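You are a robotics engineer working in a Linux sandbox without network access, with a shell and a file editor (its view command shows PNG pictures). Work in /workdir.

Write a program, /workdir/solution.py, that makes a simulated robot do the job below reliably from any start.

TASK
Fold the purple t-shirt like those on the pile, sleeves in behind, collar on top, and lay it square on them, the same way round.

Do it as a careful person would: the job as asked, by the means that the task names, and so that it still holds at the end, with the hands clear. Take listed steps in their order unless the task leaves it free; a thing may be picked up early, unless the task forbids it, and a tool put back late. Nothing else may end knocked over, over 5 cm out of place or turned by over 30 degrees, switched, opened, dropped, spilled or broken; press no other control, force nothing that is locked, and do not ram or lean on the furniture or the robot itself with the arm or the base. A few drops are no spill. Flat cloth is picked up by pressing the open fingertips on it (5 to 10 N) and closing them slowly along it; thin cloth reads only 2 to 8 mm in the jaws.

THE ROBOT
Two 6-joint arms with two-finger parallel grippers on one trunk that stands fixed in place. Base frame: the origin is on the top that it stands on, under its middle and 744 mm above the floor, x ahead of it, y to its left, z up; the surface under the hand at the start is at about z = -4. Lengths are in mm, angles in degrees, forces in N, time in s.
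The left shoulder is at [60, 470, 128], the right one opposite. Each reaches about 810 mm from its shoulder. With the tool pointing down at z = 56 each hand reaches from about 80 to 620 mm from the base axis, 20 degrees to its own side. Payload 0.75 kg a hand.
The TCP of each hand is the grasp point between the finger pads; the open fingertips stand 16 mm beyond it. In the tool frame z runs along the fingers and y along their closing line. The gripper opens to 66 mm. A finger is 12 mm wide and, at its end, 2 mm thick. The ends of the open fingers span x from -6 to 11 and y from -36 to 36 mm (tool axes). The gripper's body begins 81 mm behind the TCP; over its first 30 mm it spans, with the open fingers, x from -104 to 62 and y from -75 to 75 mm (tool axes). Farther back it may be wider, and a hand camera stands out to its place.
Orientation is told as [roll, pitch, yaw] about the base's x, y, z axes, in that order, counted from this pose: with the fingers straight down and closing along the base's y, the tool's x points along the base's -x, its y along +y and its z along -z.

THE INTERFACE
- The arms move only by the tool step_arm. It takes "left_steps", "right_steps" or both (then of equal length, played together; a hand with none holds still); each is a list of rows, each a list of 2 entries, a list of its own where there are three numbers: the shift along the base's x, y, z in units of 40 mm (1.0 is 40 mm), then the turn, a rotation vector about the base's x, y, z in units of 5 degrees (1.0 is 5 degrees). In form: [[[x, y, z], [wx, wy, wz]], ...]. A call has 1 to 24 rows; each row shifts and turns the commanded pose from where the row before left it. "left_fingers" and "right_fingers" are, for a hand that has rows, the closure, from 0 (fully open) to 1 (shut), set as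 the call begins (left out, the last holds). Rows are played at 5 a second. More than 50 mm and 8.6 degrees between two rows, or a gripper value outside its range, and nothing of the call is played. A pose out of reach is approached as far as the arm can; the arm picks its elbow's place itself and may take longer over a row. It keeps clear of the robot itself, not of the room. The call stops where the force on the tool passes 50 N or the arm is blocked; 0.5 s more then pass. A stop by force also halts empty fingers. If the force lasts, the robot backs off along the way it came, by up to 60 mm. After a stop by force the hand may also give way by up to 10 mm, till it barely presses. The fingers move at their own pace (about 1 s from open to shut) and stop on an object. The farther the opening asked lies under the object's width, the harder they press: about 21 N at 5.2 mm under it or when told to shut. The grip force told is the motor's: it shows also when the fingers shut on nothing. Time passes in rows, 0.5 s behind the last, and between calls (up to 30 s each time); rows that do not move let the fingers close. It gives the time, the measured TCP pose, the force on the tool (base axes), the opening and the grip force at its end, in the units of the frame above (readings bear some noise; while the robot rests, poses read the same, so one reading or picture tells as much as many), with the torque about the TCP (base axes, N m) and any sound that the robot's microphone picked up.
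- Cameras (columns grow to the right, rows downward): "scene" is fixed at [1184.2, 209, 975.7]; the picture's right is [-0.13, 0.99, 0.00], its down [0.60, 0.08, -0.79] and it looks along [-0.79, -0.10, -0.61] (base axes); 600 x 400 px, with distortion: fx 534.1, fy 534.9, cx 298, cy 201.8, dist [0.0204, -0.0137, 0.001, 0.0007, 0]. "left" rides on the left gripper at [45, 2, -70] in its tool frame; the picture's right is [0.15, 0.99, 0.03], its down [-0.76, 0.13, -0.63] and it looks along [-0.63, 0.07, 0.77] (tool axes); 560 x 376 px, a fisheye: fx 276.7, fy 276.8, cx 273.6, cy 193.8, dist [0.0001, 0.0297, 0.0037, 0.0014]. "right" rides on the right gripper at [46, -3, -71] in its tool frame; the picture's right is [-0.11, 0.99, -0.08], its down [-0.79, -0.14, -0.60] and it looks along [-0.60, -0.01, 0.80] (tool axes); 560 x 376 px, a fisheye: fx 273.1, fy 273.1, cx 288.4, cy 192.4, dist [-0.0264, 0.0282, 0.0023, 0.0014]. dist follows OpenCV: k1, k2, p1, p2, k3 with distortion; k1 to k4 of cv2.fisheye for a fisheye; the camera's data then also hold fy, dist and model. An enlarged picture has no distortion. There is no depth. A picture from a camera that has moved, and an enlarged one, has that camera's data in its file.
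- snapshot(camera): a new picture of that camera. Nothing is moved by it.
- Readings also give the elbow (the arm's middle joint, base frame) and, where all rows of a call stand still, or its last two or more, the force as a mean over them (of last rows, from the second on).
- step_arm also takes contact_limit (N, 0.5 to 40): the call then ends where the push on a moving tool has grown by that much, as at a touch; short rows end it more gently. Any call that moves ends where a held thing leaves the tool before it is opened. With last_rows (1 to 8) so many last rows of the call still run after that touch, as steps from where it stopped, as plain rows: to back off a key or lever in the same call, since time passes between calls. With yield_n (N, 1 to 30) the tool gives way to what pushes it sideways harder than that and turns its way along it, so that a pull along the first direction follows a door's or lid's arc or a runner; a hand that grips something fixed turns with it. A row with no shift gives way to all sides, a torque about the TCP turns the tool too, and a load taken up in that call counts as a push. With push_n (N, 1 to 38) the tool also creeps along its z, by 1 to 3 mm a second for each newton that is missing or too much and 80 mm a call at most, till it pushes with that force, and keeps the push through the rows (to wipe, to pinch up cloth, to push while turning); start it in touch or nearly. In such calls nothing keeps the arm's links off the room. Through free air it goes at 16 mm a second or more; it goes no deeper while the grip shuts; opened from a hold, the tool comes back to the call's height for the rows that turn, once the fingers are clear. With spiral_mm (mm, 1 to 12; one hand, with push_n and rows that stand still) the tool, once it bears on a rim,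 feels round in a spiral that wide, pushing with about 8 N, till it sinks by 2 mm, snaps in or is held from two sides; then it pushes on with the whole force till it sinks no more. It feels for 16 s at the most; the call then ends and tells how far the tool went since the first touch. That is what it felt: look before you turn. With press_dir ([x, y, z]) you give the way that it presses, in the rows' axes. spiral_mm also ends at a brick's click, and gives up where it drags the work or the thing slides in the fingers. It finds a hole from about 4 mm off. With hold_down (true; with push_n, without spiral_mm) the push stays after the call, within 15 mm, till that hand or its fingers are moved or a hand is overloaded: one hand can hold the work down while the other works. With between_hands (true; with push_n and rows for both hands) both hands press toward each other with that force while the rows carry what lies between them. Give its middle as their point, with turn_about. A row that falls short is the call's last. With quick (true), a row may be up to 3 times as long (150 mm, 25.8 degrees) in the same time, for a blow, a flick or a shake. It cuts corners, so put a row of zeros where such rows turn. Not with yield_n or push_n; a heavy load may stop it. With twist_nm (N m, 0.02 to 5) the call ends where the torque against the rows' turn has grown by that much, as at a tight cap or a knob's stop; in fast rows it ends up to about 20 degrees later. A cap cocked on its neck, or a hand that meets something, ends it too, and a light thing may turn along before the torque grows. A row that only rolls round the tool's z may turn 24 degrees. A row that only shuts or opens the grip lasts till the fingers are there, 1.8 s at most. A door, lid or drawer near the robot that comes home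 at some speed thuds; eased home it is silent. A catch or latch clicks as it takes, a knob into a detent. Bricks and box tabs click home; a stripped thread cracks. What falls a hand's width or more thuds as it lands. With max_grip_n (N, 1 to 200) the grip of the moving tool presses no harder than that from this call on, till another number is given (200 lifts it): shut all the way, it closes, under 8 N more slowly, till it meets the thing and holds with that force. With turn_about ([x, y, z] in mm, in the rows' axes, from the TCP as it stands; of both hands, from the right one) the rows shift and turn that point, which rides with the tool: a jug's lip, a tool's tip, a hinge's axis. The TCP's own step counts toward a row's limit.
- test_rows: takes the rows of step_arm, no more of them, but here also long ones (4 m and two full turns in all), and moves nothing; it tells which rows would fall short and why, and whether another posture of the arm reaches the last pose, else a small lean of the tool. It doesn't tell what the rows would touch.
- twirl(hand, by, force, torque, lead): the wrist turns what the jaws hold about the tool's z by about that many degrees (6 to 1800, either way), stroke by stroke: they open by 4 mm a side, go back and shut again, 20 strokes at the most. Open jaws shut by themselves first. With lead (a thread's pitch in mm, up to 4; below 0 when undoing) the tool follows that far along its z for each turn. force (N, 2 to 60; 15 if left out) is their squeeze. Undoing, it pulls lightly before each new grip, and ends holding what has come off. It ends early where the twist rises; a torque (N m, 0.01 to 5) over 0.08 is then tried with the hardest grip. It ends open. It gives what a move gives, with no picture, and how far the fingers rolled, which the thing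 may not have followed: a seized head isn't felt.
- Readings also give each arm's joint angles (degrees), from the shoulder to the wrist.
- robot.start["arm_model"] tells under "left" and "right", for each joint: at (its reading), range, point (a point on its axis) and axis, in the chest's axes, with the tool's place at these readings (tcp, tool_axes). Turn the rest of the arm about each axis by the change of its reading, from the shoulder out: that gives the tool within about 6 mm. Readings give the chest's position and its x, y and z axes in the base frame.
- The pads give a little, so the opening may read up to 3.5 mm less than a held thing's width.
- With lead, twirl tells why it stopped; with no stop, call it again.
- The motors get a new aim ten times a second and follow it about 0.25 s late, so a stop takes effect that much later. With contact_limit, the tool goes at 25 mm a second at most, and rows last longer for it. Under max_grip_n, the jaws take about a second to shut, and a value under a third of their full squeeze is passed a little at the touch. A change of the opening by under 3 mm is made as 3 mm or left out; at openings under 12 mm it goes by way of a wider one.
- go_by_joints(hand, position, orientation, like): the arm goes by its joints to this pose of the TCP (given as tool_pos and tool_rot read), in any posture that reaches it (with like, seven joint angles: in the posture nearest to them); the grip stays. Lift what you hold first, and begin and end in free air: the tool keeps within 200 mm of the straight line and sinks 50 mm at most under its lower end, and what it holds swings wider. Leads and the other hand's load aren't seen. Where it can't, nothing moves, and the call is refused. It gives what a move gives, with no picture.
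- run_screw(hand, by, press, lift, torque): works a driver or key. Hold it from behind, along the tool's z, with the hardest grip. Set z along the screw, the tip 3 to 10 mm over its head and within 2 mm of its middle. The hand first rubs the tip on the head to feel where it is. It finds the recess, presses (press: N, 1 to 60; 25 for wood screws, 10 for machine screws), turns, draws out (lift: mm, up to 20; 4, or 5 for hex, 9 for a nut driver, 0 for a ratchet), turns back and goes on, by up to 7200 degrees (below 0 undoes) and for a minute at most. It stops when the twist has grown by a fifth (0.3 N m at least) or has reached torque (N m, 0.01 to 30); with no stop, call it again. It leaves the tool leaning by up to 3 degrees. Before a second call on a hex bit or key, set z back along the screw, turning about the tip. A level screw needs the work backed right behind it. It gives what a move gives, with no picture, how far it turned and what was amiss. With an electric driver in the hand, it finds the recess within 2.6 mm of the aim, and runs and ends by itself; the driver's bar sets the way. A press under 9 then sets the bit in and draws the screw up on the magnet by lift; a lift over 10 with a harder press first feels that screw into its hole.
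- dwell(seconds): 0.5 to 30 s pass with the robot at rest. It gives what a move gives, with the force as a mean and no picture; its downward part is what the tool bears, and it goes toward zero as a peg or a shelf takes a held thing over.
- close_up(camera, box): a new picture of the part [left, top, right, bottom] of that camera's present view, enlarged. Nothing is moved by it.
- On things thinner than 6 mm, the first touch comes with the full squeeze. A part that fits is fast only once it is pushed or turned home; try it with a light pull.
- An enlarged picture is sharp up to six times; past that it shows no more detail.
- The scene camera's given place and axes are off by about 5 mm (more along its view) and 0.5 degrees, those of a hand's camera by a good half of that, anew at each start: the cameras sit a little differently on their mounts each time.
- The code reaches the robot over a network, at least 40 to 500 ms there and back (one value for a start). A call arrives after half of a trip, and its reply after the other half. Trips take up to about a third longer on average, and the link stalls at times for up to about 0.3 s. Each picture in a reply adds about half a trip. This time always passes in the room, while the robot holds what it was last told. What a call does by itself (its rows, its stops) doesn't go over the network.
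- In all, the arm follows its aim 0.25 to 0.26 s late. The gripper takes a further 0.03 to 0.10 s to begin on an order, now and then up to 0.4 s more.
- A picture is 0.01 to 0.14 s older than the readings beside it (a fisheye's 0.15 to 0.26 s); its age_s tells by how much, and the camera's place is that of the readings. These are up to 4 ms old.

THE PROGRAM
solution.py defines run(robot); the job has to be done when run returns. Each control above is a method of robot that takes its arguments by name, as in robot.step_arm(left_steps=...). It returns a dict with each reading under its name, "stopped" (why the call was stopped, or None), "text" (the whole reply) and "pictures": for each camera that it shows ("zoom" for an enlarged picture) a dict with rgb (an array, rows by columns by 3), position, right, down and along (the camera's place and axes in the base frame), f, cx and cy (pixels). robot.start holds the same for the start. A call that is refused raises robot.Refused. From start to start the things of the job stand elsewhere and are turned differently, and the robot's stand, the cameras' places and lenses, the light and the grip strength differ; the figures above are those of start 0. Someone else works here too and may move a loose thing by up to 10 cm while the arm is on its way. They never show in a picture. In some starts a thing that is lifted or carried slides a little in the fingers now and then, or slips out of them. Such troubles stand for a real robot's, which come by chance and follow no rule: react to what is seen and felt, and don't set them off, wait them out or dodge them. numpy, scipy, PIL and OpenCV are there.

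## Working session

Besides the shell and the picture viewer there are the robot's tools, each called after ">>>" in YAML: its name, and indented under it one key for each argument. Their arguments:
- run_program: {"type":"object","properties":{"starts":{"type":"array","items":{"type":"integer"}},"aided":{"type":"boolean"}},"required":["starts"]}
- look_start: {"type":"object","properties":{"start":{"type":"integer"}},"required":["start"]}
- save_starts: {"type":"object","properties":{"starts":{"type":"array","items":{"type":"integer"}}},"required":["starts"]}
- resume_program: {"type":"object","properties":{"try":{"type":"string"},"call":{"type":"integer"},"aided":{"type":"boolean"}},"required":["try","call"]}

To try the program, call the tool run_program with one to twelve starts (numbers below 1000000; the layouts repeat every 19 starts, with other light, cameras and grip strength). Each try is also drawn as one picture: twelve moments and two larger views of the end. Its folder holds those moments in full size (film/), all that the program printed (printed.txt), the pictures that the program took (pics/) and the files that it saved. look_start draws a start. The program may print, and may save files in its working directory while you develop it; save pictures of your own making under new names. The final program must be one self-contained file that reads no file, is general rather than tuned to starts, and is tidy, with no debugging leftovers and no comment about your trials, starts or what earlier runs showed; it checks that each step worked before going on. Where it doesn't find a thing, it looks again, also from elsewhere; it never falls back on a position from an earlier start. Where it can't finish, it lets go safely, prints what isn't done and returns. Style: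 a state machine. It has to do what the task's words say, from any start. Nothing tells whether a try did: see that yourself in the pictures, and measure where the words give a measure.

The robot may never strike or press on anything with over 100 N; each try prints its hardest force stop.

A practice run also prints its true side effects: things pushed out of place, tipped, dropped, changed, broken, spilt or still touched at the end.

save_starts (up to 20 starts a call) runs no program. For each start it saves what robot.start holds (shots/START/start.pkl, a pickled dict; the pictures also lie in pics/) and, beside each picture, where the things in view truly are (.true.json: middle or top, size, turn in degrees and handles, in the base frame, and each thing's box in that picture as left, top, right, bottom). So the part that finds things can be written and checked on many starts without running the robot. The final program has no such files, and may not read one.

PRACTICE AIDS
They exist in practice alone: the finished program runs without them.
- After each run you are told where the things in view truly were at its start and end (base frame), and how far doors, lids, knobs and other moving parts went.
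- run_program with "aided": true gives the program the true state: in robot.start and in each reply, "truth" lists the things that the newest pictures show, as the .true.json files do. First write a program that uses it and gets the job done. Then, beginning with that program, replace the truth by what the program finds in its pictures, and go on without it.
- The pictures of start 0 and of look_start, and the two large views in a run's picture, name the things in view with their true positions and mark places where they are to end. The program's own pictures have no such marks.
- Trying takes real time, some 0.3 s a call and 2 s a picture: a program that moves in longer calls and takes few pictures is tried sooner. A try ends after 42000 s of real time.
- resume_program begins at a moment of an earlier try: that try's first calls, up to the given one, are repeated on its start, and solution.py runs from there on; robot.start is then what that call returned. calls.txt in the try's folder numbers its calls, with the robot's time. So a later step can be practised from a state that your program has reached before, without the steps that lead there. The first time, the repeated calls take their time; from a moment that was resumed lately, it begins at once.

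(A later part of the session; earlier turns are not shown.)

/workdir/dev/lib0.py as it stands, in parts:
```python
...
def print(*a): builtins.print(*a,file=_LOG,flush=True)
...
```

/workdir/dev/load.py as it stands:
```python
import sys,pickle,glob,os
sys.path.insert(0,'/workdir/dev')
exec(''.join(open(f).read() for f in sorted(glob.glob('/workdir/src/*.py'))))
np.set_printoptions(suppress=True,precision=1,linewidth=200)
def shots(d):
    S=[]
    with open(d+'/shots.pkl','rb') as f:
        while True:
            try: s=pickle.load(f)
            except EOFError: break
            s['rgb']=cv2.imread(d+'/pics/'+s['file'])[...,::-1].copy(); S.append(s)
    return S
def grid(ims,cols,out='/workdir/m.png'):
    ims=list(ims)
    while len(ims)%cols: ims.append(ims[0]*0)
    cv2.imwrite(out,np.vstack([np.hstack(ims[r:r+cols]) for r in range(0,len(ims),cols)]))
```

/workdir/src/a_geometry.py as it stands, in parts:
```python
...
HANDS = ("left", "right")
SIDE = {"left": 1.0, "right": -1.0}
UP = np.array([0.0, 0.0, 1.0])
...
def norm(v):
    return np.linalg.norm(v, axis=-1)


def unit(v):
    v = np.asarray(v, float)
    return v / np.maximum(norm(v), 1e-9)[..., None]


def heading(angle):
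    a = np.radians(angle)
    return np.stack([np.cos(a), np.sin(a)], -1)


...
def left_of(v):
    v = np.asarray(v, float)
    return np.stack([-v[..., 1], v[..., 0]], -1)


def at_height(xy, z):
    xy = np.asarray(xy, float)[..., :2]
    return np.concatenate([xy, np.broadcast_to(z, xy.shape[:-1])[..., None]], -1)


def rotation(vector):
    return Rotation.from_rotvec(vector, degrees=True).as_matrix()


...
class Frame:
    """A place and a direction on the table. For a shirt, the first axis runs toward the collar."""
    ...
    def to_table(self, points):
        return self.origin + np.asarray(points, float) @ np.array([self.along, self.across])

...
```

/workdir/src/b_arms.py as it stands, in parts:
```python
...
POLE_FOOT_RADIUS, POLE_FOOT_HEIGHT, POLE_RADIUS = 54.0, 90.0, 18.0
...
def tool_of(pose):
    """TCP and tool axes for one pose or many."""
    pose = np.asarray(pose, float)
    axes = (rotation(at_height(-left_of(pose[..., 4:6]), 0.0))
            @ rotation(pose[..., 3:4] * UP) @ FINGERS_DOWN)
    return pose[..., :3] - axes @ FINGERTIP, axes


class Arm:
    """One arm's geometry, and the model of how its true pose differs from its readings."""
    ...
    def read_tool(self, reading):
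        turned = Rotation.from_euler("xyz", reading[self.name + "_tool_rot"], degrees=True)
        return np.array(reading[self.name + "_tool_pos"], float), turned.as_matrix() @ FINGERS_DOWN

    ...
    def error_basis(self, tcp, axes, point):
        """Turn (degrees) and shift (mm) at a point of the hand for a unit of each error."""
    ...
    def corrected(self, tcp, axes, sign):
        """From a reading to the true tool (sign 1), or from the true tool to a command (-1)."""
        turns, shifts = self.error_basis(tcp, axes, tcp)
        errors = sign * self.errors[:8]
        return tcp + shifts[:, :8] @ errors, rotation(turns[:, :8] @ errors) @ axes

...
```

View /workdir/m.png

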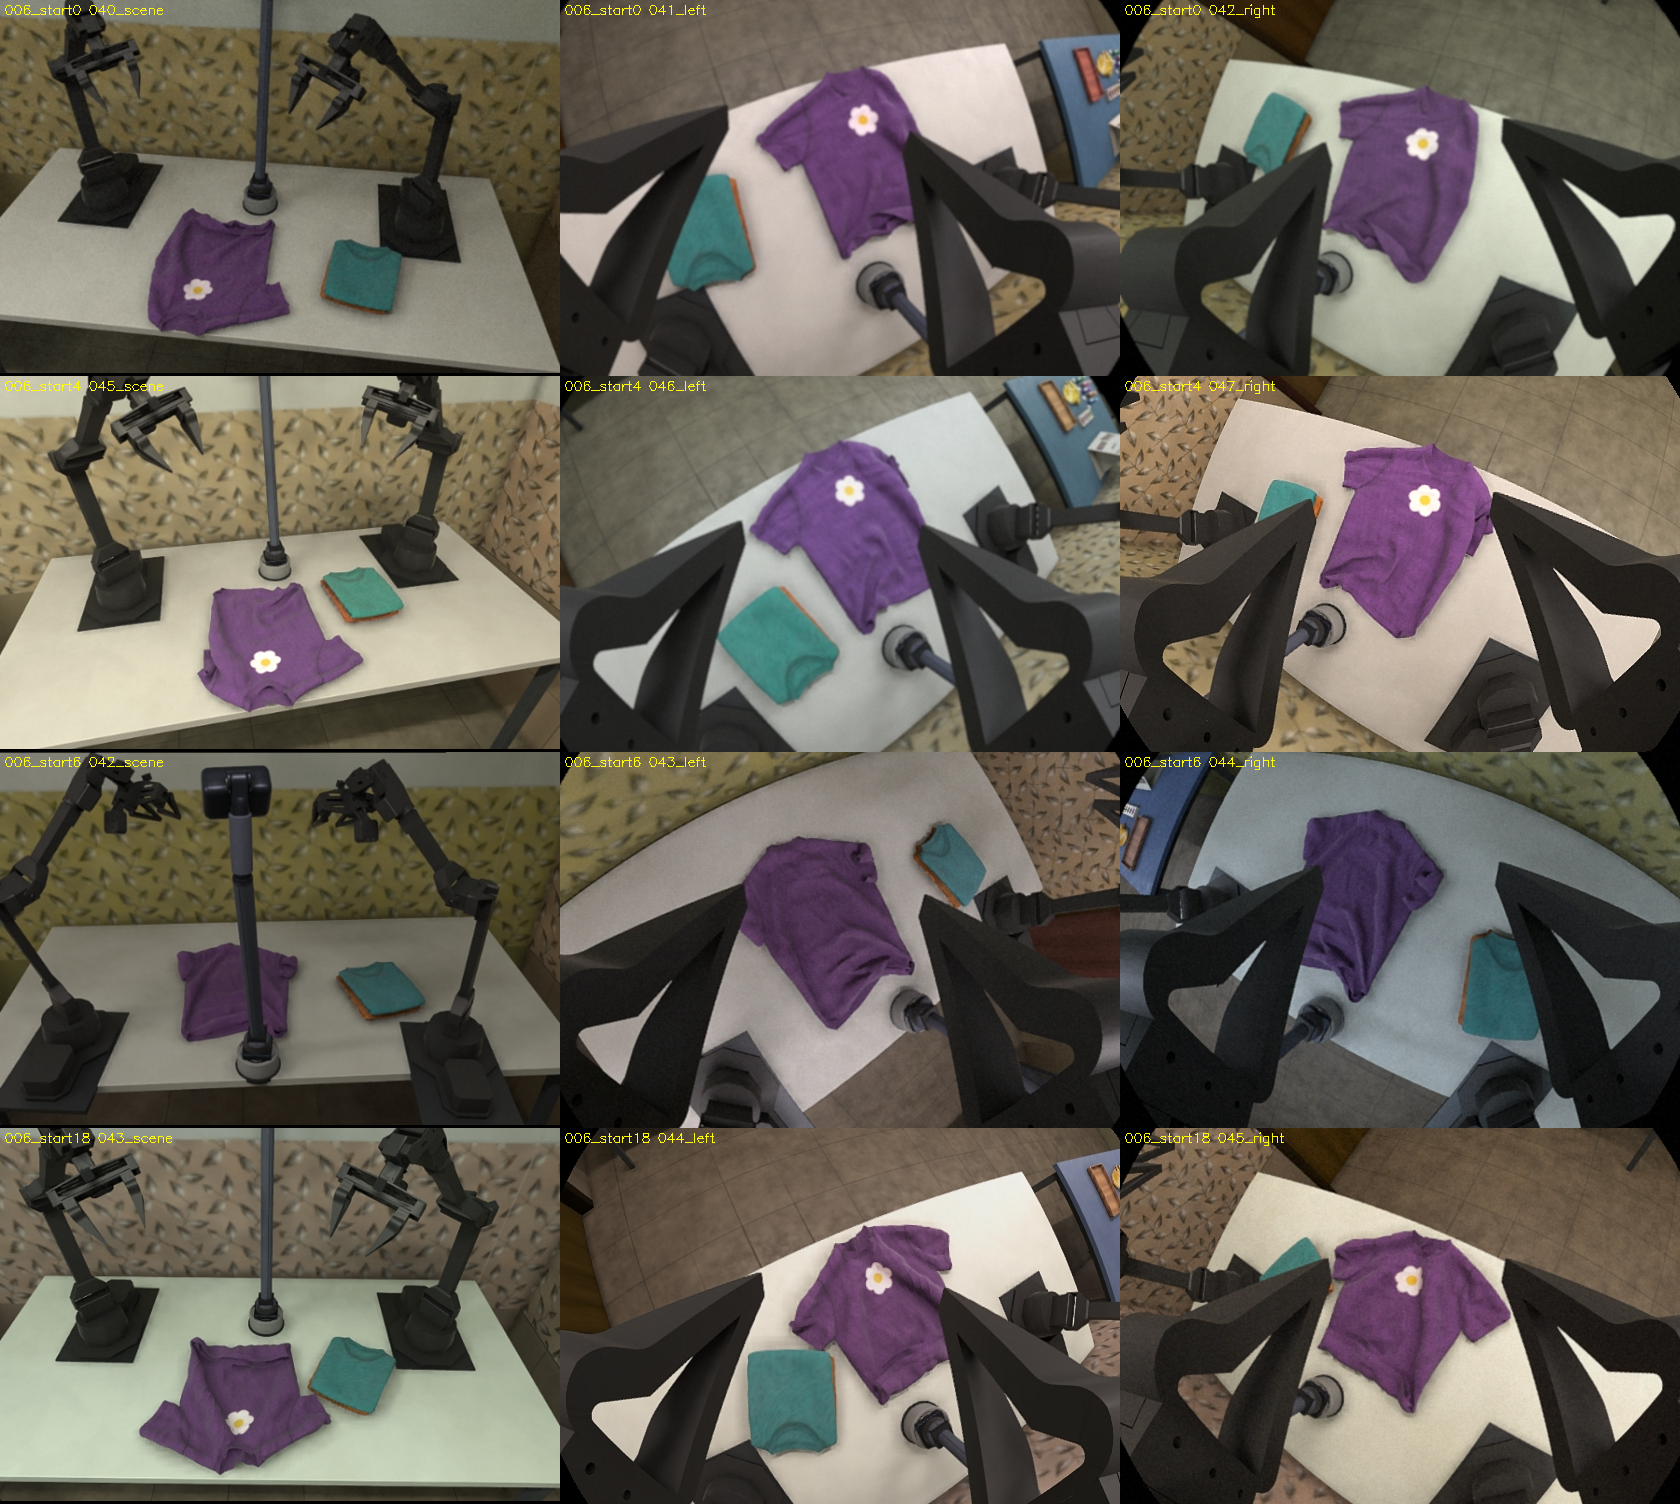

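```bash
cd /workdir; cat > src/c_camera.py <<'EOF'
# ----------------------------------------------------------------- cameras

def sample(image, pixels):
    """The image's values at these pixels; NaN outside it."""
    shape = pixels.shape[:-1]
    pixels = pixels.astype(np.float32).reshape(shape[0], -1, 2)
    values = cv2.remap(image, pixels, None, cv2.INTER_LINEAR, borderValue=(np.nan,) * 4)
    return values.reshape(shape + image.shape[2:])


class View:
    """A picture, its camera, and its colours as fractions of the table's white."""

    def __init__(self, picture, arm, reading):
        self.picture, self.arm = picture, arm
        self.read_position = np.array(picture["position"], float)
        self.read_axes = np.array([picture[key] for key in ("right", "down", "along")], float).T
        self.basis = np.vstack(arm.error_basis(*arm.read_tool(reading), self.read_position))
        image = cv2.GaussianBlur(np.asarray(picture["rgb"], np.float32), (0, 0), 0.7)
        table = at_height(np.stack(np.mgrid[-100:380:12, -650:650:12], -1), 0.0)
        seen = sample(image, self.project(table)).reshape(-1, 3)
        seen = seen[np.isfinite(seen[:, 0])]
        grey = seen.min(1)
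        self.colours = image / np.median(seen[grey >= 0.8 * np.percentile(grey, 92)], 0)

    def camera(self, nudge=0.0):
        change = self.basis @ self.arm.errors + nudge
        return self.read_position + change[3:], rotation(change[:3]) @ self.read_axes

    def project(self, points, nudge=0.0):
        position, axes = self.camera(nudge)
        local = (points - position) @ axes
        off_axis = np.maximum(norm(local[..., :2]), 1e-9)
        angle = np.arctan2(off_axis, local[..., 2])
        lens = self.picture
        scale = angle * np.polyval([*lens["dist"][::-1], 1.0], angle ** 2) / off_axis
        return local[..., :2] * scale[..., None] * [lens["f"], lens["fy"]] + [lens["cx"], lens["cy"]]


def own_edges():
    """Points and outward normals along the rims of the robot's foot plates and of its pole."""
    edges = [np.r_[POLE_FOOT_RADIUS * way, way] for way in heading(np.arange(0, 360, 8))]
    for side in SIDE.values():
        edges += [(x, side * y, 0, side * way) for x in range(-145, 160, 10)
                  for y, way in ((365, -1), (575, 1))]
        edges += [(165, side * y, 1, 0) for y in range(375, 570, 8)]
    edges = np.array(edges, float)
    return at_height(edges[:, :2], 0.0), at_height(edges[:, 2:], 0.0)


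def match_edges(view, brightness, reach):
    """Rim points that show within `reach` pixels, their normals in the picture and their offsets."""
    points, normals = own_edges()
    pixels = view.project(points)
    across = left_of(unit(view.project(points + np.cross(normals, UP)) - pixels))
    across *= np.sign(((view.project(points + normals) - pixels) * across).sum(1))[:, None]
    offsets = np.arange(-reach - 2, reach + 2.1, 0.5)
    profile = sample(brightness, pixels[:, None] + offsets[:, None] * across[:, None])
    rise = (profile[:, 8:] - profile[:, :-8] + profile[:, 6:-2] - profile[:, 2:-6]) / 2
    rise = np.nan_to_num(np.where(profile[:, 8:] > 0.5, rise, 0))
    offsets = offsets[4:-4]
    best = (rise * (1 - 0.3 * (offsets / reach) ** 2)).argmax(1)
    facing = (unit((view.camera()[0] - points)[:, :2]) * normals[:, :2]).sum(1) > 0.1
    found = ((rise.max(1) > 0.2) & (abs(offsets[best]) < reach)
             & (facing | (norm(points) > 2 * POLE_FOOT_RADIUS)))
    return points[found], across[found], offsets[best][found]


def calibrate(arm, views):
    """Fit the arm's errors so that the robot's own plates and pole show where they are."""
    images = [view.colours.min(2) for view in views]
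    fingers = ndimage.binary_dilation(np.max(images, 0) < 0.55, iterations=3)
    images = [np.where(fingers, np.float32("nan"), image) for image in images]
    for reach in (26, 22, 18, 14, 10, 8, 6, 4, 3, 3):
        slopes, misses = [], []
        for view, image in zip(views, images):
            points, across, offsets = match_edges(view, image, reach)
            pixels = view.project(points)
            moves = [((view.project(points, nudge) - pixels) * across).sum(1) for nudge in 0.1 * np.eye(6)]
            slopes.append(np.transpose(moves) / 0.1 @ view.basis)
            misses.append(offsets)
        slopes, misses = np.vstack(slopes), np.concatenate(misses)
        step = np.zeros_like(arm.errors)
        for _ in range(4):
            weights = 0.25 / (1 + (4 * (misses - slopes @ step) / reach) ** 2) * (3 / reach) ** 2
            step = np.linalg.solve((slopes.T * weights) @ slopes + np.diag(Arm.ERROR_SPREAD ** -2),
                                   slopes.T @ (weights * misses) - arm.errors / Arm.ERROR_SPREAD ** 2)
        arm.errors = arm.errors + step
    return int((abs(misses - slopes @ step) < 1).sum())


EOF
cat > dev/c2.py <<'EOF'
exec(open('/workdir/dev/load.py').read())
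import json,time
ims=[]
def load(n,sel=None,run='007'):
    d=f'/workdir/runs/{run}_start{n}'; st=pickle.load(open(d+'/start.pkl','rb')); S=shots(d)
    A={h:Arm(h,st) for h in HANDS}
    V={h:[View(s,A[h],s['read']) for s in S if s['cam']==h] for h in HANDS}
    return A,V
if __name__=='__main__':
  for n in (1,2,5,7,8,12,15,19):
    A,V=load(n)
    for h in HANDS:
        t=time.time(); k=calibrate(A[h],V[h]); 
        r=[match_edges(v,v.colours.min(2),3)[2] for v in V[h]]
        print(n,h[0],k,A[h].errors,'%.1fs'%(time.time()-t)); print('    ',[(len(x),round(float(np.mean(abs(x))),1)) for x in r])
        if n==int(sys.argv[1]):
            for v in V[h][:9:1]:
                im=v.picture['rgb'][...,::-1].copy()
                for p in v.project(own_edges()[0]): cv2.circle(im,tuple(int(round(x*4)) for x in np.clip(p,-999,999)),3,(0,0,255),-1,cv2.LINE_AA,2)
                ims.append(im)
  grid(ims[:9],3)
EOF
python dev/c2.py 2
```

```text
1 l 367 [-1.  -0.7 -0.   2.  -1.  -0.6  0.   0.4  0.1  0.1  0.  -2.5 -1.8 -0.9] 0.3s
     [(19, 0.2), (33, 1.0), (38, 0.6), (27, 0.5), (57, 0.8), (72, 0.6), (88, 0.5), (54, 0.6), (69, 0.4), (35, 0.7), (19, 0.2)]
1 r 410 [-0.4 -0.9 -0.4  1.4  0.4 -2.5  0.1  0.5  0.1  0.2 -0.1 -1.6  1.7 -1.5] 0.3s
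     [(19, 0.2), (37, 0.9), (51, 0.5), (35, 0.9), (32, 0.8), (95, 0.5), (86, 0.4), (61, 0.6), (79, 0.7), (46, 0.9), (20, 0.4)]
2 l 441 [-0.  -0.9 -0.  -0.5  0.2 -2.  -0.4  0.1  0.1 -0.1 -0.1  0.3  2.8 -1.9] 0.3s
     [(34, 1.1), (59, 0.3), (53, 0.4), (44, 1.4), (41, 1.1), (102, 0.6), (91, 0.7), (53, 0.6), (103, 0.8), (64, 0.6), (27, 0.9)]
2 r 562 [-0.9 -0.6 -0.6  2.8  0.6 -0.7 -0.1  0.3 -0.3 -0.1 -0.1  1.   2.5 -2.6] 0.3s
     [(39, 0.5), (46, 0.3), (62, 0.5), (59, 0.5), (44, 0.4), (110, 0.4), (98, 0.5), (103, 0.4), (83, 0.5), (33, 0.4), (41, 0.3)]
5 l 364 [-0.7 -0.2  0.   2.3  1.  -4.9 -0.2 -0.   0.1 -0.3 -0.  -2.5  0.5 -1.3] 0.3s
     [(17, 0.6), (13, 0.5), (28, 1.2), (31, 0.6), (58, 0.7), (77, 0.7), (99, 0.5), (69, 0.7), (77, 0.7), (42, 0.6), (17, 0.1)]
5 r 403 [-0.7 -0.8 -1.6  1.9  3.3 -0.4  0.1  0.1  0.2 -0.4 -0.   1.8  1.3 -3.5] 0.3s
     [(47, 0.8), (42, 0.5), (35, 0.9), (50, 1.6), (57, 1.0), (112, 0.9), (103, 0.8), (102, 0.6), (63, 0.8), (26, 0.7), (51, 0.6)]
7 l 378 [ 0.4 -0.1  0.4 -1.5  1.5  5.1 -0.2 -0.2 -0.  -0.  -0.   4.   3.3 -0.4] 0.3s
     [(25, 1.1), (31, 1.3), (33, 1.0), (32, 1.3), (74, 1.0), (112, 0.4), (112, 0.7), (78, 1.0), (66, 1.0), (38, 0.6), (54, 1.1)]
7 r 441 [ 0.1 -0.7  0.2  1.8 -2.1  1.7  0.1  0.4 -0.  -0.  -0.  -4.1  0.7  0.9] 0.3s
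     [(19, 0.3), (52, 0.4), (51, 0.2), (22, 0.5), (40, 0.8), (81, 0.4), (90, 0.8), (69, 0.6), (88, 0.8), (55, 0.4), (19, 0.3)]
8 l 332 [ 0.6 -0.2 -0.1 -2.5 -0.1  1.  -0.1 -0.2 -0.  -0.2 -0.   0.8  0.9 -0.5] 0.3s
     [(29, 1.2), (14, 2.0), (37, 1.1), (7, 1.2), (54, 0.7), (107, 0.6), (105, 0.5), (72, 0.7), (57, 1.2), (52, 0.8), (14, 1.6)]
8 r 531 [-0.7 -0.4 -0.3  2.4  0.5 -4.4 -0.1 -0.  -0.2 -0.2 -0.  -0.4  0.1 -1.8] 0.3s
     [(41, 0.9), (41, 0.4), (59, 0.6), (58, 0.2), (51, 0.5), (118, 0.4), (102, 0.3), (89, 0.4), (58, 0.7), (18, 0.3), (39, 1.2)]
12 l 357 [ 0.6  0.  -0.6 -2.   0.2  3.6 -0.   0.   0.  -0.3  0.1 -0.  -1.2 -2.6] 0.3s
     [(46, 0.8), (44, 1.0), (44, 0.9), (38, 0.5), (67, 0.9), (113, 1.1), (114, 0.8), (68, 0.8), (72, 1.3), (31, 0.9), (12, 1.4)]
12 r 440 [ 1.2 -0.7 -0.7 -4.1  0.8  2.  -0.2  0.2 -0.1  0.3  0.  -0.6  0.2 -1.8] 0.3s
     [(19, 0.1), (20, 0.7), (37, 0.3), (55, 0.7), (48, 0.7), (101, 0.5), (92, 0.8), (70, 0.6), (76, 0.2), (19, 0.6), (19, 0.2)]
15 l 382 [ 0.1  0.   0.3  2.7 -0.1 -3.1  0.2 -0.  -0.3  0.2 -0.1  0.8  1.2  0.4] 0.3s
     [(25, 1.0), (17, 1.1), (40, 1.3), (41, 0.5), (57, 1.4), (94, 0.4), (102, 0.3), (53, 0.9), (68, 1.0), (29, 0.6), (29, 0.3)]
15 r 531 [ 0.2 -0.3 -0.  -0.1 -0.2  2.5  0.   0.2 -0.5 -0.3  0.  -1.3 -0.6 -2.3] 0.3s
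     [(21, 0.7), (31, 0.5), (53, 0.6), (41, 0.5), (51, 0.2), (101, 0.3), (100, 0.5), (51, 0.7), (107, 0.7), (72, 0.4), (21, 0.3)]
19 l 590 [-1.1  0.2 -0.3  2.7  0.2 -0.7  0.2  0.3 -0.3 -0.3  0.  -2.1 -0.8 -0.2] 0.3s
     [(23, 0.2), (67, 0.4), (60, 0.2), (35, 0.4), (97, 0.6), (89, 0.2), (112, 0.2), (78, 0.5), (83, 0.6), (74, 0.3), (21, 0.2)]
19 r 552 [-0.4 -0.2 -0.5  1.3  0.7  0.2 -0.   0.2 -0.3  0.  -0.   2.3  1.1 -2.5] 0.3s
     [(35, 0.2), (56, 0.3), (67, 0.6), (48, 0.5), (62, 0.7), (110, 0.5), (105, 0.5), (90, 0.4), (89, 0.8), (43, 0.2), (37, 0.2)]
```

View /workdir/m.png

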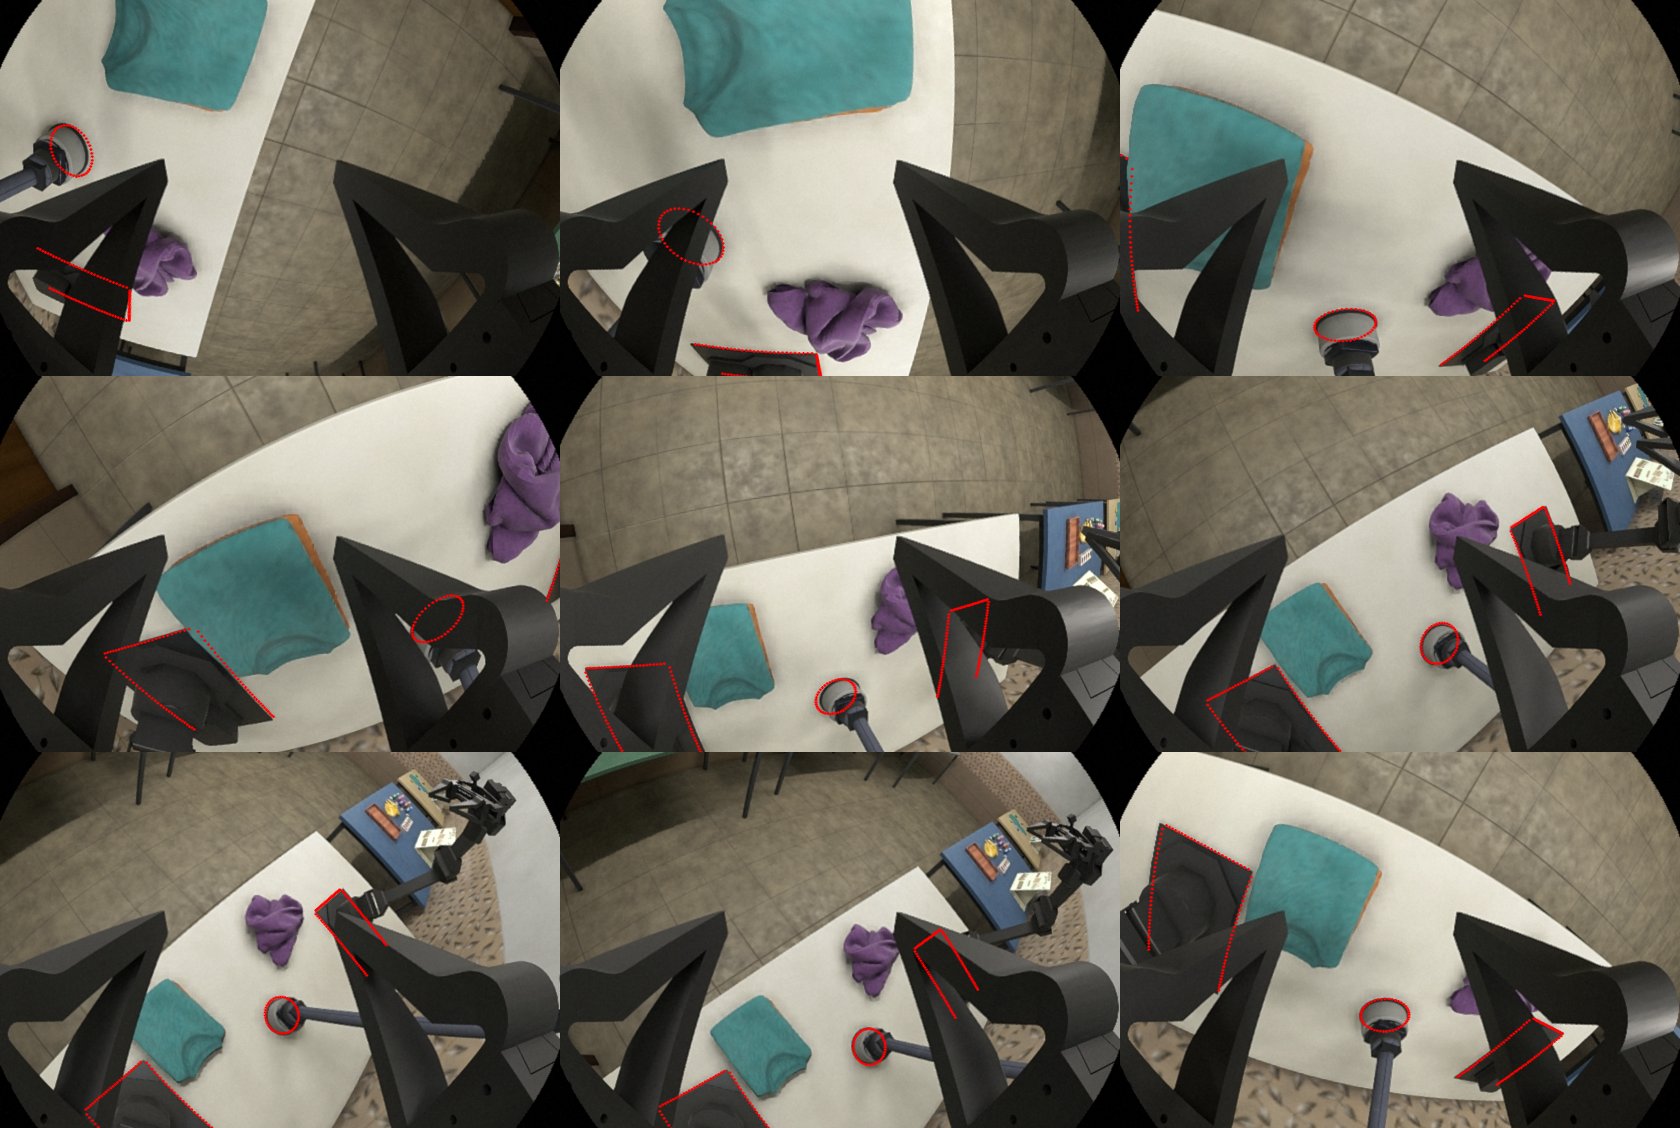

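```bash
cd /workdir; cat > dev/c3.py <<'EOF'
exec(open('/workdir/dev/c2.py').read().split("if __name__")[0])
X,Y=np.meshgrid(np.arange(520,-100,-2.),np.arange(500,-500,-2.),indexing='ij');G=np.stack([X,Y],-1)
def px(p): return np.stack([(500-p[...,1])/2,(520-p[...,0])/2],-1)
ims=[]
for n in (1,2,5,7,8,12,15,19):
    A,V=load(n)
    T=json.load(open(f'/workdir/shots/{n}/pics/000_scene.true.json'))['things']
    top=[t for t in T if 'folded' in t['name']]; top=max(top,key=lambda t:t['centre'][2]) if top else None
    for h in HANDS: calibrate(A[h],V[h])
    z=top['foot_top_z'][1]-8 if top else 28
    v=V['left'][6]; im=np.nan_to_num(sample(v.colours,v.project(at_height(G,z)))*220).clip(0,255).astype(np.uint8)[...,::-1].copy()
    for h in HANDS:
        for i in (5,6,7):
            v=V[h][i]; c=np.nan_to_num(sample(v.colours,v.project(at_height(G,z))))
            teal=(np.minimum(c[...,1],c[...,2])>1.35*c[...,0]+.03)
            cs,_=cv2.findContours(teal.astype(np.uint8),0,1); cv2.drawContours(im,cs,-1,(255,0,0) if h=='left' else (0,160,0),1)
    if top:
        F=Frame(top['centre'],top['yaw']); P=F.to_table(np.array([[1,1],[1,-1],[-1,-1],[-1,1]])*np.array(top['size'][:2])/2)
        cv2.polylines(im,[np.round(px(P)*4).astype(np.int32)],True,(0,0,255),1,cv2.LINE_AA,2); print(n,top)
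    ims.append(im)
grid(ims,3)
EOF
python dev/c3.py
```

```text
1 {'name': 'folded t-shirt', 'centre': [141.0, -242.0, 24.0], 'size': [189.0, 229.0, 21.0], 'yaw': -113.0, 'tilt': 0, 'foot_top_z': [14.0, 34.0], 'box': [468, 206, 595, 284]}
2 {'name': 'folded t-shirt', 'centre': [170.0, 257.0, 27.0], 'size': [189.0, 229.0, 21.0], 'yaw': 96.0, 'tilt': 0, 'foot_top_z': [17.0, 37.0], 'box': [84, 189, 207, 288]}
5 {'name': 'folded t-shirt', 'centre': [77.0, -209.0, 22.0], 'size': [189.0, 229.0, 21.0], 'yaw': -115.0, 'tilt': 0, 'foot_top_z': [12.0, 33.0], 'box': [363, 256, 449, 330]}
7 {'name': 'folded t-shirt', 'centre': [309.0, -325.0, 30.0], 'size': [189.0, 229.0, 21.0], 'yaw': -56.0, 'tilt': 0, 'foot_top_z': [20.0, 40.0], 'box': [482, 218, 604, 293]}
12 {'name': 'folded t-shirt', 'centre': [115.0, 228.0, 23.0], 'size': [189.0, 229.0, 21.0], 'yaw': 95.0, 'tilt': 0, 'foot_top_z': [12.0, 33.0], 'box': [367, 204, 436, 269]}
15 {'name': 'folded t-shirt', 'centre': [283.0, 284.0, 31.0], 'size': [189.0, 229.0, 21.0], 'yaw': 79.0, 'tilt': 0, 'foot_top_z': [21.0, 41.0], 'box': [360, 233, 464, 339]}
19 {'name': 'folded t-shirt', 'centre': [265.0, 314.0, 27.0], 'size': [189.0, 229.0, 21.0], 'yaw': 81.0, 'tilt': 0, 'foot_top_z': [16.0, 37.0], 'box': [288, 134, 394, 209]}
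```

View /workdir/m.png

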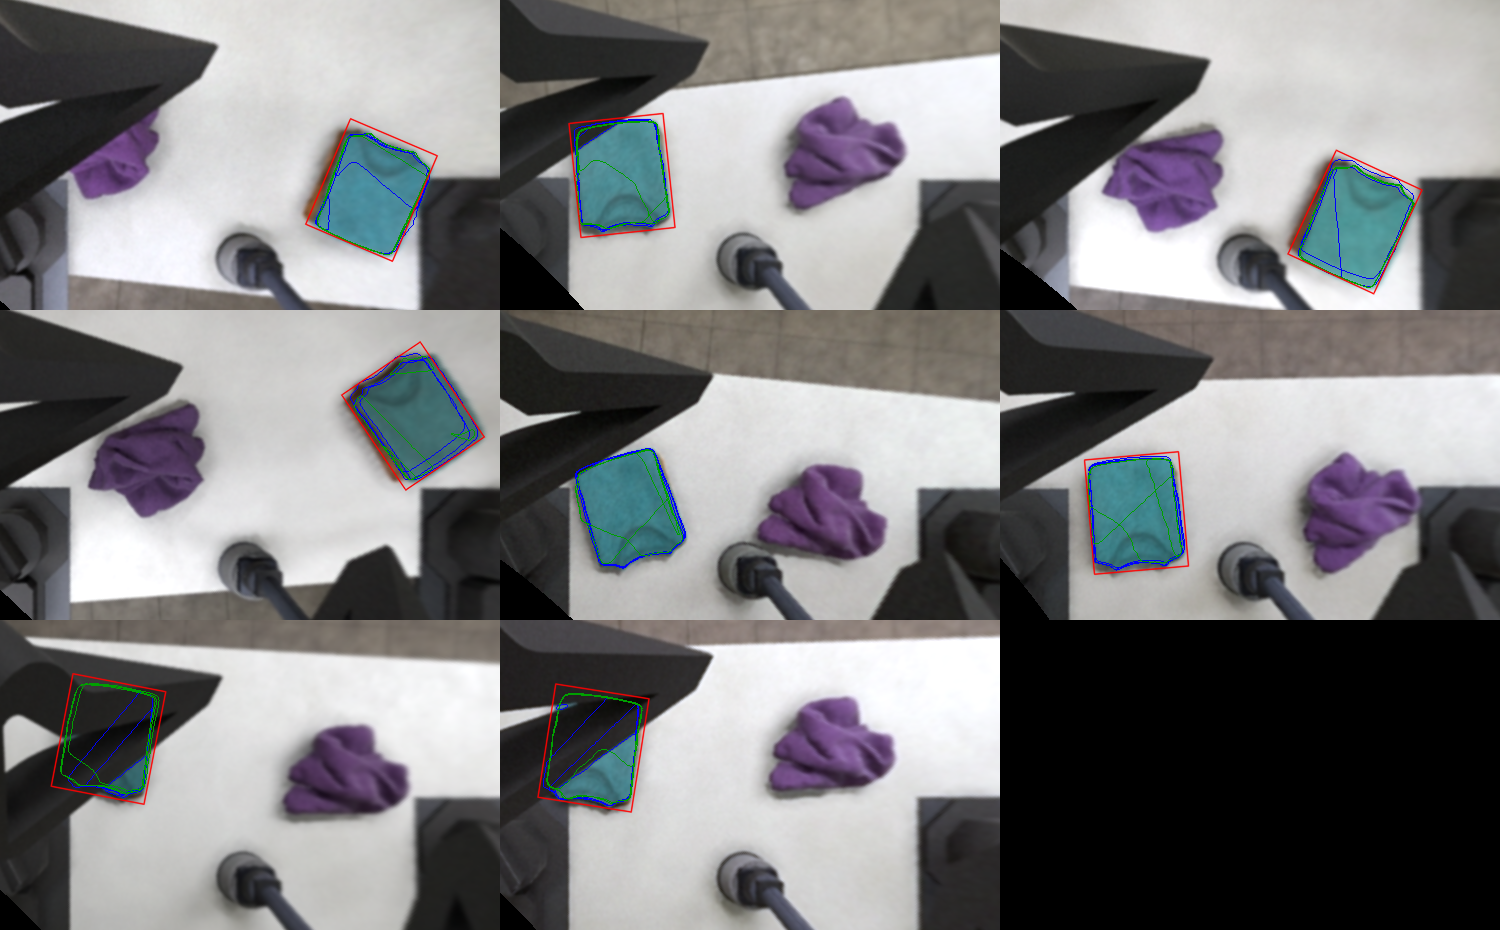

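```bash
cd /workdir; cat dev/lib1.py | sed -n 1,200p; cat runs/006_start0/log.txt | cut -c1-220 | head -60
```

```text
def pinch(b,G,zt,opening=0.35,mode='A',hover=100):
    b.go({h:[(np.r_[p[:2],zt+hover],R),(np.r_[p[:2],zt+40],R),(np.r_[p[:2],zt+15],R)] for h,(p,R) in G.items()},step=[45,40,9],fingers={h:opening for h in G},tag='near')
    for k in range(4):
        need={h:np.clip((9-b.r[h+'_wrist_force'][2])/2,-4,4) for h in G}
        if max(need.values())<1.0: break
        b.go({h:(b.cmd[h][0]-[0,0,need[h]+.5],None) for h in G},tag='press')
    still={h:(None,None) for h in G}
    if mode=='A': b.go(still,fingers={h:1 for h in G},tag='shut')
    if mode=='B': b.go(still,fingers={h:.94 for h in G},tag='shut'); b.go(still,fingers={h:1 for h in G},tag='shut')
    if mode=='C': b.go(still,fingers={h:1 for h in G},tag='shut',max_grip_n=40)
    if mode=='D': b.go({h:(b.cmd[h][0]+[0,0,1],None) for h in G},step=.2,fingers={h:1 for h in G},tag='shut')
    b.go({h:(b.cmd[h][0]+[0,0,40],None) for h in G},step=15,fingers={h:1 for h in G},tag='lift')
    if min(b.r[h+'_grasp_force'] for h in G)<15: b.go(still,fingers={h:1 for h in G},tag='reshut')
def survey(b,sd):
    V={h:((300,SIDE[h]*200+sd*40,500),attitude(-SIDE[h]*205,45,-SIDE[h]*45)) for h in HANDS}
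    b.go({h:[((300,SIDE[h]*230+sd*40,300),attitude(-SIDE[h]*100)),V[h]] for h in HANDS},fingers={h:0 for h in HANDS},quick=True,step=100,dstep=24)
    for c in('scene','left','right'): b.shot(c,tag='survey')
    b.go({h:((300,SIDE[h]*230+sd*40,300),attitude(-SIDE[h]*90)) for h in HANDS},quick=True,step=100,dstep=24)
go wall 1 t 2.3 
     left [298.6 189.2 298.2] err [-1.4 -0.8 -1.8] [-0.2  0.2  0.8] F [-3.7, 5.4, -4.3] gap 65.9 0.1 [49.5, 3.4, 0.0, 72.3, 0.3, 104.2, -9.7]
     right [ 299.6 -273.5  299.6] err [-0.4 -3.5 -0.4] [ 0.4  0.6 -0.4] F [-3.2, -3.3, -3.2] gap 65.9 0.1 [38.9, -7.8, 0.0, 85.1, 0.7, 103.0, -20.5]
     truth [264.0, -166.0, 21.0] [[248.0, -156.0, -3.0], [271.0, -219.0, -3.0], [286.0, -258.0, 1.0], [213.0, -81.0, -4.0]] [243.0, -279.0, -3.0] 0.24 69.0 {}
near wall 12 t 6.3 
     right [ 274.6 -281.9   17.8] err [-0.4  0.1  6.8] [ 0.4 -0.5  0.1] F [0.2, 0.3, 4.1] gap 43.0 0.3 [41.2, 1.6, 0.0, 132.5, 0.1, 45.3, 35.6]
     left [207.7 -81.1  19.3] err [1.3 1.  8.3] [-0.7  0.7 -0.1] F [2.0, -4.4, 14.8] gap 43.4 0.6 [74.7, 46.2, 0.0, 58.4, 1.0, 69.0, -71.2]
     truth [264.0, -167.0, 17.0] [[248.0, -156.0, -3.0], [271.0, -219.0, -3.0], [285.0, -258.0, -4.0], [212.0, -82.0, -4.0]] [245.0, -287.0, -3.0] 0.24 62.0 {}
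press wall 26 t 7.2 
     right [ 275.5 -281.3   15.6] err [0.5 0.7 7.5] [ 0.6 -0.6  0.1] F [-1.2, -0.1, 7.2] gap 43.0 0.1 [41.2, 2.0, 0.0, 132.6, 0.1, 44.6, 35.6]
     left [207.7 -81.4  19.3] err [1.3 0.7 5.9] [-0.8  0.7 -0.1] F [0.4, 0.8, 10.5] gap 42.1 0.0 [74.7, 46.1, 0.0, 58.4, 0.9, 69.0, -71.2]
     truth [265.0, -167.0, 17.0] [[248.0, -156.0, -3.0], [271.0, -219.0, -3.0], [286.0, -258.0, -4.0], [212.0, -83.0, -4.0]] [245.0, -287.0, -3.0] 0.24 62.0 {}
shut wall 123 t 13.1 
     right [ 274.9 -279.6   15.4] err [-0.1  2.4  7.3] [ 0.9 -0.7 -0.2] F [-1.5, 0.4, 7.3] gap 4.2 7.3 [41.4, 2.0, 0.0, 132.7, 0.3, 44.3, 36.0]
     left [206.9 -81.3  18.5] err [0.5 0.8 5.1] [-0.6  0.7 -0.2] F [-0.2, -0.3, 4.7] gap 7.1 11.3 [74.8, 46.2, 0.0, 58.4, 0.9, 69.0, -71.1]
     truth [265.0, -171.0, 15.0] [[248.0, -156.0, -3.0], [272.0, -220.0, -3.0], [286.0, -259.0, -3.0], [212.0, -82.0, -4.0]] [254.0, -289.0, -3.0] 0.24 59.0 {}
lift wall 150 t 14.5 
     right [ 268.8 -285.6   41.6] err [-6.2 -3.6 -6.4] [-1.   1.3 -0.3] F [-0.2, 0.5, -4.0] gap 3.9 6.7 [41.4, -1.6, 0.0, 130.5, 0.1, 52.8, 36.1]
     left [204.3 -75.   31. ] err [ -2.1   7.1 -22.4] [ 2.1  1.4 -0.3] F [-0.7, 3.0, -2.8] gap 6.9 10.7 [74.9, 46.2, 0.0, 55.8, 0.9, 74.4, -71.1]
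     truth [264.0, -170.0, 19.0] [[248.0, -156.0, -3.0], [272.0, -220.0, -3.0], [288.0, -260.0, 0.0], [209.0, -74.0, 8.0]] [248.0, -295.0, 25.0] 0.24 59.0 {}
reshut wall 164 t 15.4 
     right [ 268.7 -285.6   41.9] err [-6.3 -3.6 -6.1] [-1.1  1.3 -0.3] F [-0.4, 0.3, -4.4] gap 3.9 6.5 [41.4, -1.7, 0.0, 130.5, 0.1, 52.9, 36.1]
     left [204.3 -75.   31. ] err [ -2.1   7.1 -22.4] [ 2.1  1.4 -0.3] F [0.2, 1.1, -1.8] gap 6.9 10.4 [74.9, 46.2, 0.0, 55.8, 0.9, 74.4, -71.1]
     truth [264.0, -170.0, 19.0] [[248.0, -156.0, -3.0], [272.0, -220.0, -3.0], [288.0, -260.0, 0.0], [209.0, -74.0, 8.0]] [248.0, -295.0, 25.0] 0.24 59.0 {}
go wall 212 t 18.9 
     left [384.7  58.7 477.9] err [  4.7 -11.3 -22.1] [ 2.7  2.5 -0.9] F [0.1, 0.1, -2.9] gap 6.4 9.7 [51.3, 11.1, 0.0, 42.6, 1.0, 69.9, -94.8]
     right [ 378.2 -169.4  498.3] err [-1.8  0.6 -1.7] [-0.2  0.3  0. ] F [-5.3, -3.8, -8.4] gap 3.6 6.4 [43.5, 2.9, 0.0, 43.2, -0.2, 86.4, 38.0]
     truth [401.0, -69.0, 352.0] [[420.0, 109.0, 219.0], [403.0, -116.0, 111.0], [448.0, -181.0, 310.0], [400.0, 44.0, 464.0]] [373.0, -165.0, 470.0] 0.17 507.0 {}
stretch wall 231 t 20.3 
     left [383.9  69.4 485.5] err [  3.9 -10.6 -14.5] [ 1.4  2.1 -1. ] F [1.7, -3.3, 1.3] gap 6.4 8.9 [50.6, 11.0, 0.0, 40.3, 1.3, 73.0, -95.3]
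     right [ 383.8 -172.4  493.4] err [ 3.8  7.6 -6.6] [-0.7  0.7  0.1] F [0.4, 1.7, -1.5] gap 3.8 6.8 [42.7, 2.9, 0.0, 44.0, -0.3, 86.1, 37.0]
     truth [401.0, -64.0, 354.0] [[432.0, 110.0, 224.0], [386.0, -104.0, 109.0], [438.0, -194.0, 304.0], [399.0, 55.0, 471.0]] [378.0, -167.0, 465.0] 0.15 502.0 {}
stretch wall 243 t 21.2 
     left [382.3  74.9 485.6] err [  2.3 -15.1 -14.4] [ 1.5  2.3 -1.5] F [4.9, -9.3, 7.7] gap 6.4 8.8 [50.3, 9.7, 0.0, 42.1, 1.3, 72.8, -96.0]
     right [ 381.3 -182.2  492.7] err [ 1.3  7.8 -7.3] [-0.3  0.8  0.1] F [-2.2, 1.3, -7.4] gap 4.2 6.6 [42.0, 2.9, 0.0, 42.9, -0.3, 89.0, 36.4]
     truth [399.0, -68.0, 356.0] [[435.0, 91.0, 223.0], [381.0, -104.0, 112.0], [438.0, -211.0, 304.0], [398.0, 60.0, 471.0]] [374.0, -175.0, 463.0] 0.15 501.0 {}
go wall 321 t 27.1 
     left [128.9  51.9  49.5] err [-1.1 -2.7  9.5] [-0.8  0.6 -0.2] F [0.3, -5.1, 2.9] gap 6.2 9.1 [80.3, 19.7, 0.0, 98.4, 0.8, 61.3, -65.8]
     right [ 131.9 -193.    47.5] err [1.9 1.6 7.5] [ 1.  -0.4 -0.4] F [1.9, 5.0, 2.7] gap 3.4 20.9 [75.6, -2.8, 0.0, 130.5, -0.2, 51.2, 70.7]
     truth [234.0, -93.0, 11.0] [[376.0, 93.0, -2.0], [462.0, -123.0, 0.0], [285.0, -248.0, 13.0], [135.0, 53.0, 22.0]] [110.0, -195.0, 23.0] 0.63 55.0 {}
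go wall 346 t 29.3 
     left [127.8  55.2  46.1] err [-2.2  0.6  6.1] [-0.2  0.8 -0.2] F [0.5, -2.0, 1.6] gap 46.2 0.2 [80.4, 19.7, 0.0, 99.0, 0.9, 61.2, -65.8]
     right [ 130.5 -193.    46.5] err [0.5 1.6 6.5] [ 1.1 -0.3 -0.5] F [-0.6, -0.3, 0.6] gap 46.6 0.0 [75.7, -2.7, 0.0, 130.6, 0.0, 51.0, 70.7]
     truth [229.0, -100.0, 5.0] [[370.0, 93.0, -2.0], [462.0, -123.0, 0.0], [285.0, -249.0, 12.0], [127.0, 34.0, -3.0]] [105.0, -203.0, 13.0] 0.64 49.0 {}
go wall 357 t 30.7 
     left [156.7  59.5 137.2] err [ -3.3   4.9 -12.8] [ 2.   1.4 -0.2] F [0.0, 1.2, -2.5] gap 46.2 0.2 [76.3, 15.3, 0.0, 87.2, 0.8, 79.8, -69.6]
     right [ 156.2 -197.3  142.8] err [-3.8 -2.8 -7.2] [-1.3 -0.2  0.1] F [0.1, -0.1, -3.5] gap 46.6 0.0 [70.9, -9.8, 0.0, 117.5, -0.6, 73.5, 65.6]
     truth [228.0, -101.0, 4.0] [[370.0, 93.0, -3.0], [462.0, -123.0, 0.0], [285.0, -249.0, 12.0], [127.0, 34.0, -3.0]] [67.0, -211.0, 3.0] 0.67 34.0 {}
go wall 360 t 33.3 
     left [299.2 152.8 490.2] err [-0.8 -7.2 -9.8] [2.1 2.1 0.1] F [-0.9, 1.5, -4.0] gap 65.9 0.1 [57.1, -1.7, 0.0, 47.6, -8.2, 92.8, -151.3]
     right [ 302.3 -235.7  495. ] err [ 2.3  4.3 -5. ] [-2.3  1.9 -0.7] F [-1.3, -0.4, -3.2] gap 65.7 0.1 [44.1, -13.3, 0.0, 59.0, 0.0, 92.3, -160.4]
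     truth [228.0, -101.0, 4.0] [[370.0, 93.0, -3.0], [462.0, -123.0, 0.0], [285.0, -249.0, 12.0], [127.0, 34.0, -3.0]] [67.0, -211.0, 3.0] 0.67 34.0 {}
go wall 363 t 36.6 
     left [299.2 189.1 305.3] err [-0.8 -0.9  5.3] [-0.5 -0.5 -0.7] F [0.4, -0.8, 2.6] gap 65.9 0.1 [49.6, 3.5, 0.0, 70.8, -0.1, 105.1, -41.1]
     right [ 299.6 -270.8  307.8] err [-0.4 -0.8  7.8] [ 0.5 -0.4  0.8] F [-0.1, 1.5, 1.6] gap 65.7 0.1 [39.7, -7.7, 0.0, 83.4, 0.1, 103.8, -51.2]
     truth [228.0, -101.0, 4.0] [[370.0, 93.0, -3.0], [462.0, -123.0, 0.0], [285.0, -249.0, 12.0], [127.0, 34.0, -3.0]] [67.0, -211.0, 3.0] 0.67 34.0 {}
near wall 369 t 39.7 
     left [358.1  78.4  17.5] err [-1.3 -0.1  6.5] [-0.1 -0.6 -0.2] F [1.4, -1.2, 1.7] gap 43.0 0.0 [52.9, 34.3, 0.0, 80.3, -0.4, 65.0, 16.6]
     right [ 444.6 -121.8   14.9] err [ 0.5 -0.5  3.9] [0.5 0.4 0.2] F [1.7, 1.0, 3.6] gap 42.6 0.2 [41.9, 39.8, 0.0, 70.9, 0.6, 69.3, -43.2]
     truth [228.0, -101.0, 4.0] [[370.0, 93.0, -1.0], [463.0, -124.0, -3.0], [285.0, -249.0, 12.0], [127.0, 34.0, -3.0]] [67.0, -211.0, 3.0] 0.67 34.0 {}
```

```bash
cd /workdir; cat > dev/c4.py <<'EOF'
exec(open('/workdir/dev/c2.py').read().split("if __name__")[0])
# how much does the tip correction vary with the subset of views
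sets={'all':range(11),'a':[0,1,2,5,6,8],'b':[0,5,6,8],'c':[1,6,8,9],'d':[0,1,4,6,8,9]}
for n in (1,2,5,7,8,12,15,19):
    A,V=load(n)
    for h in HANDS:
        out=[]
        for k,s in sets.items():
            A[h].errors[:]=0; calibrate(A[h],[V[h][i] for i in s]); o=[]
            for P in ([200,100*SIDE[h],0,-90*SIDE[h],0,0],[300,300*SIDE[h],0,0,0,0]):
                t,ax=tool_of(np.array(P,float)); o.append(A[h].corrected(t,ax,1)[0]-t)
            out.append(np.ravel(o))
        print(n,h[0],out[0],[round(float(abs(o-out[0]).max()),1) for o in out[1:]])
    v=V['left'][6]; c=v.colours.reshape(-1,3); p=c[np.minimum(c[:,0],c[:,2])-c[:,1]>.02+.12*c[:,1]]
    t=c[(np.minimum(c[:,1],c[:,2])>1.3*c[:,0]+.03)]
    print('   purple',np.median(p,0).round(2).tolist(),'teal',np.median(t,0).round(2).tolist())
EOF
python dev/c4.py | sed 's/\(\.[0-9][0-9]\)[0-9]*/\1/g'
```

```text
1 l [ 0.1 -2.8  3.1  2.4 -1.4  2.3] [1.2, 3.1, 0.9, 1.1]
1 r [-0.9  1.   6.3 -0.1  1.7  4.9] [0.9, 2.7, 2.7, 0.9]
   purple [0.46, 0.30, 0.55] teal [0.34, 0.62, 0.69]
2 l [-1.2 -1.7  8.1 -0.  -1.8  5.7] [1.8, 3.7, 3.3, 1.6]
2 r [-1.1  1.8  6.1 -0.   2.9  4.7] [1.1, 2.3, 0.5, 0.2]
   purple [0.46, 0.34, 0.54] teal [0.34, 0.62, 0.66]
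5 l [ 0.6  3.2  2.7 -1.   3.5  1.8] [1.8, 3.0, 0.4, 1.7]
5 r [-0.6  0.3 11.9  0.1  1.7  9.9] [2.4, 5.9, 3.0, 2.9]
   purple [0.47, 0.34, 0.58] teal [0.37, 0.67, 0.68]
7 l [-3.4  5.5  0.6 -6.3  2.5  0.1] [3.1, 3.1, 4.4, 4.1]
7 r [-3.8  6.8  2.4  1.1  7.1  1.7] [0.8, 1.4, 2.0, 1.5]
   purple [0.33, 0.23, 0.38] teal [0.28, 0.47, 0.49]
8 l [-1.8 -3.2  3.1  0.1 -3.9  2.3] [3.1, 3.0, 4.3, 3.5]
8 r [-1.4  2.   4.9 -0.2  2.9  3.7] [0.9, 0.9, 0.7, 1.1]
   purple [0.41, 0.28, 0.46] teal [0.28, 0.56, 0.60]
12 l [-0.5 -3.5  2.6  1.6 -3.7  2.3] [3.0, 4.8, 3.8, 2.6]
12 r [ 4.   0.9  8.1  4.6 -2.   6.2] [2.4, 6.6, 9.4, 6.3]
   purple [0.43, 0.30, 0.52] teal [0.28, 0.58, 0.62]
15 l [ 7.4  4.8 -2.7  2.7  7.3 -1.9] [4.5, 4.9, 4.1, 4.5]
15 r [-0.6  0.8  1.6  0.1  0.9  1.2] [2.8, 2.7, 0.7, 0.7]
   purple [0.36, 0.25, 0.40] teal [0.23, 0.43, 0.46]
19 l [-0.1  0.9 -2.2  0.2  1.4 -1.3] [1.0, 2.6, 1.7, 1.2]
19 r [-0.5  1.   3.1  0.2  1.5  2.6] [0.4, 1.4, 1.2, 1.0]
   purple [0.46, 0.33, 0.55] teal [0.31, 0.56, 0.61]
```

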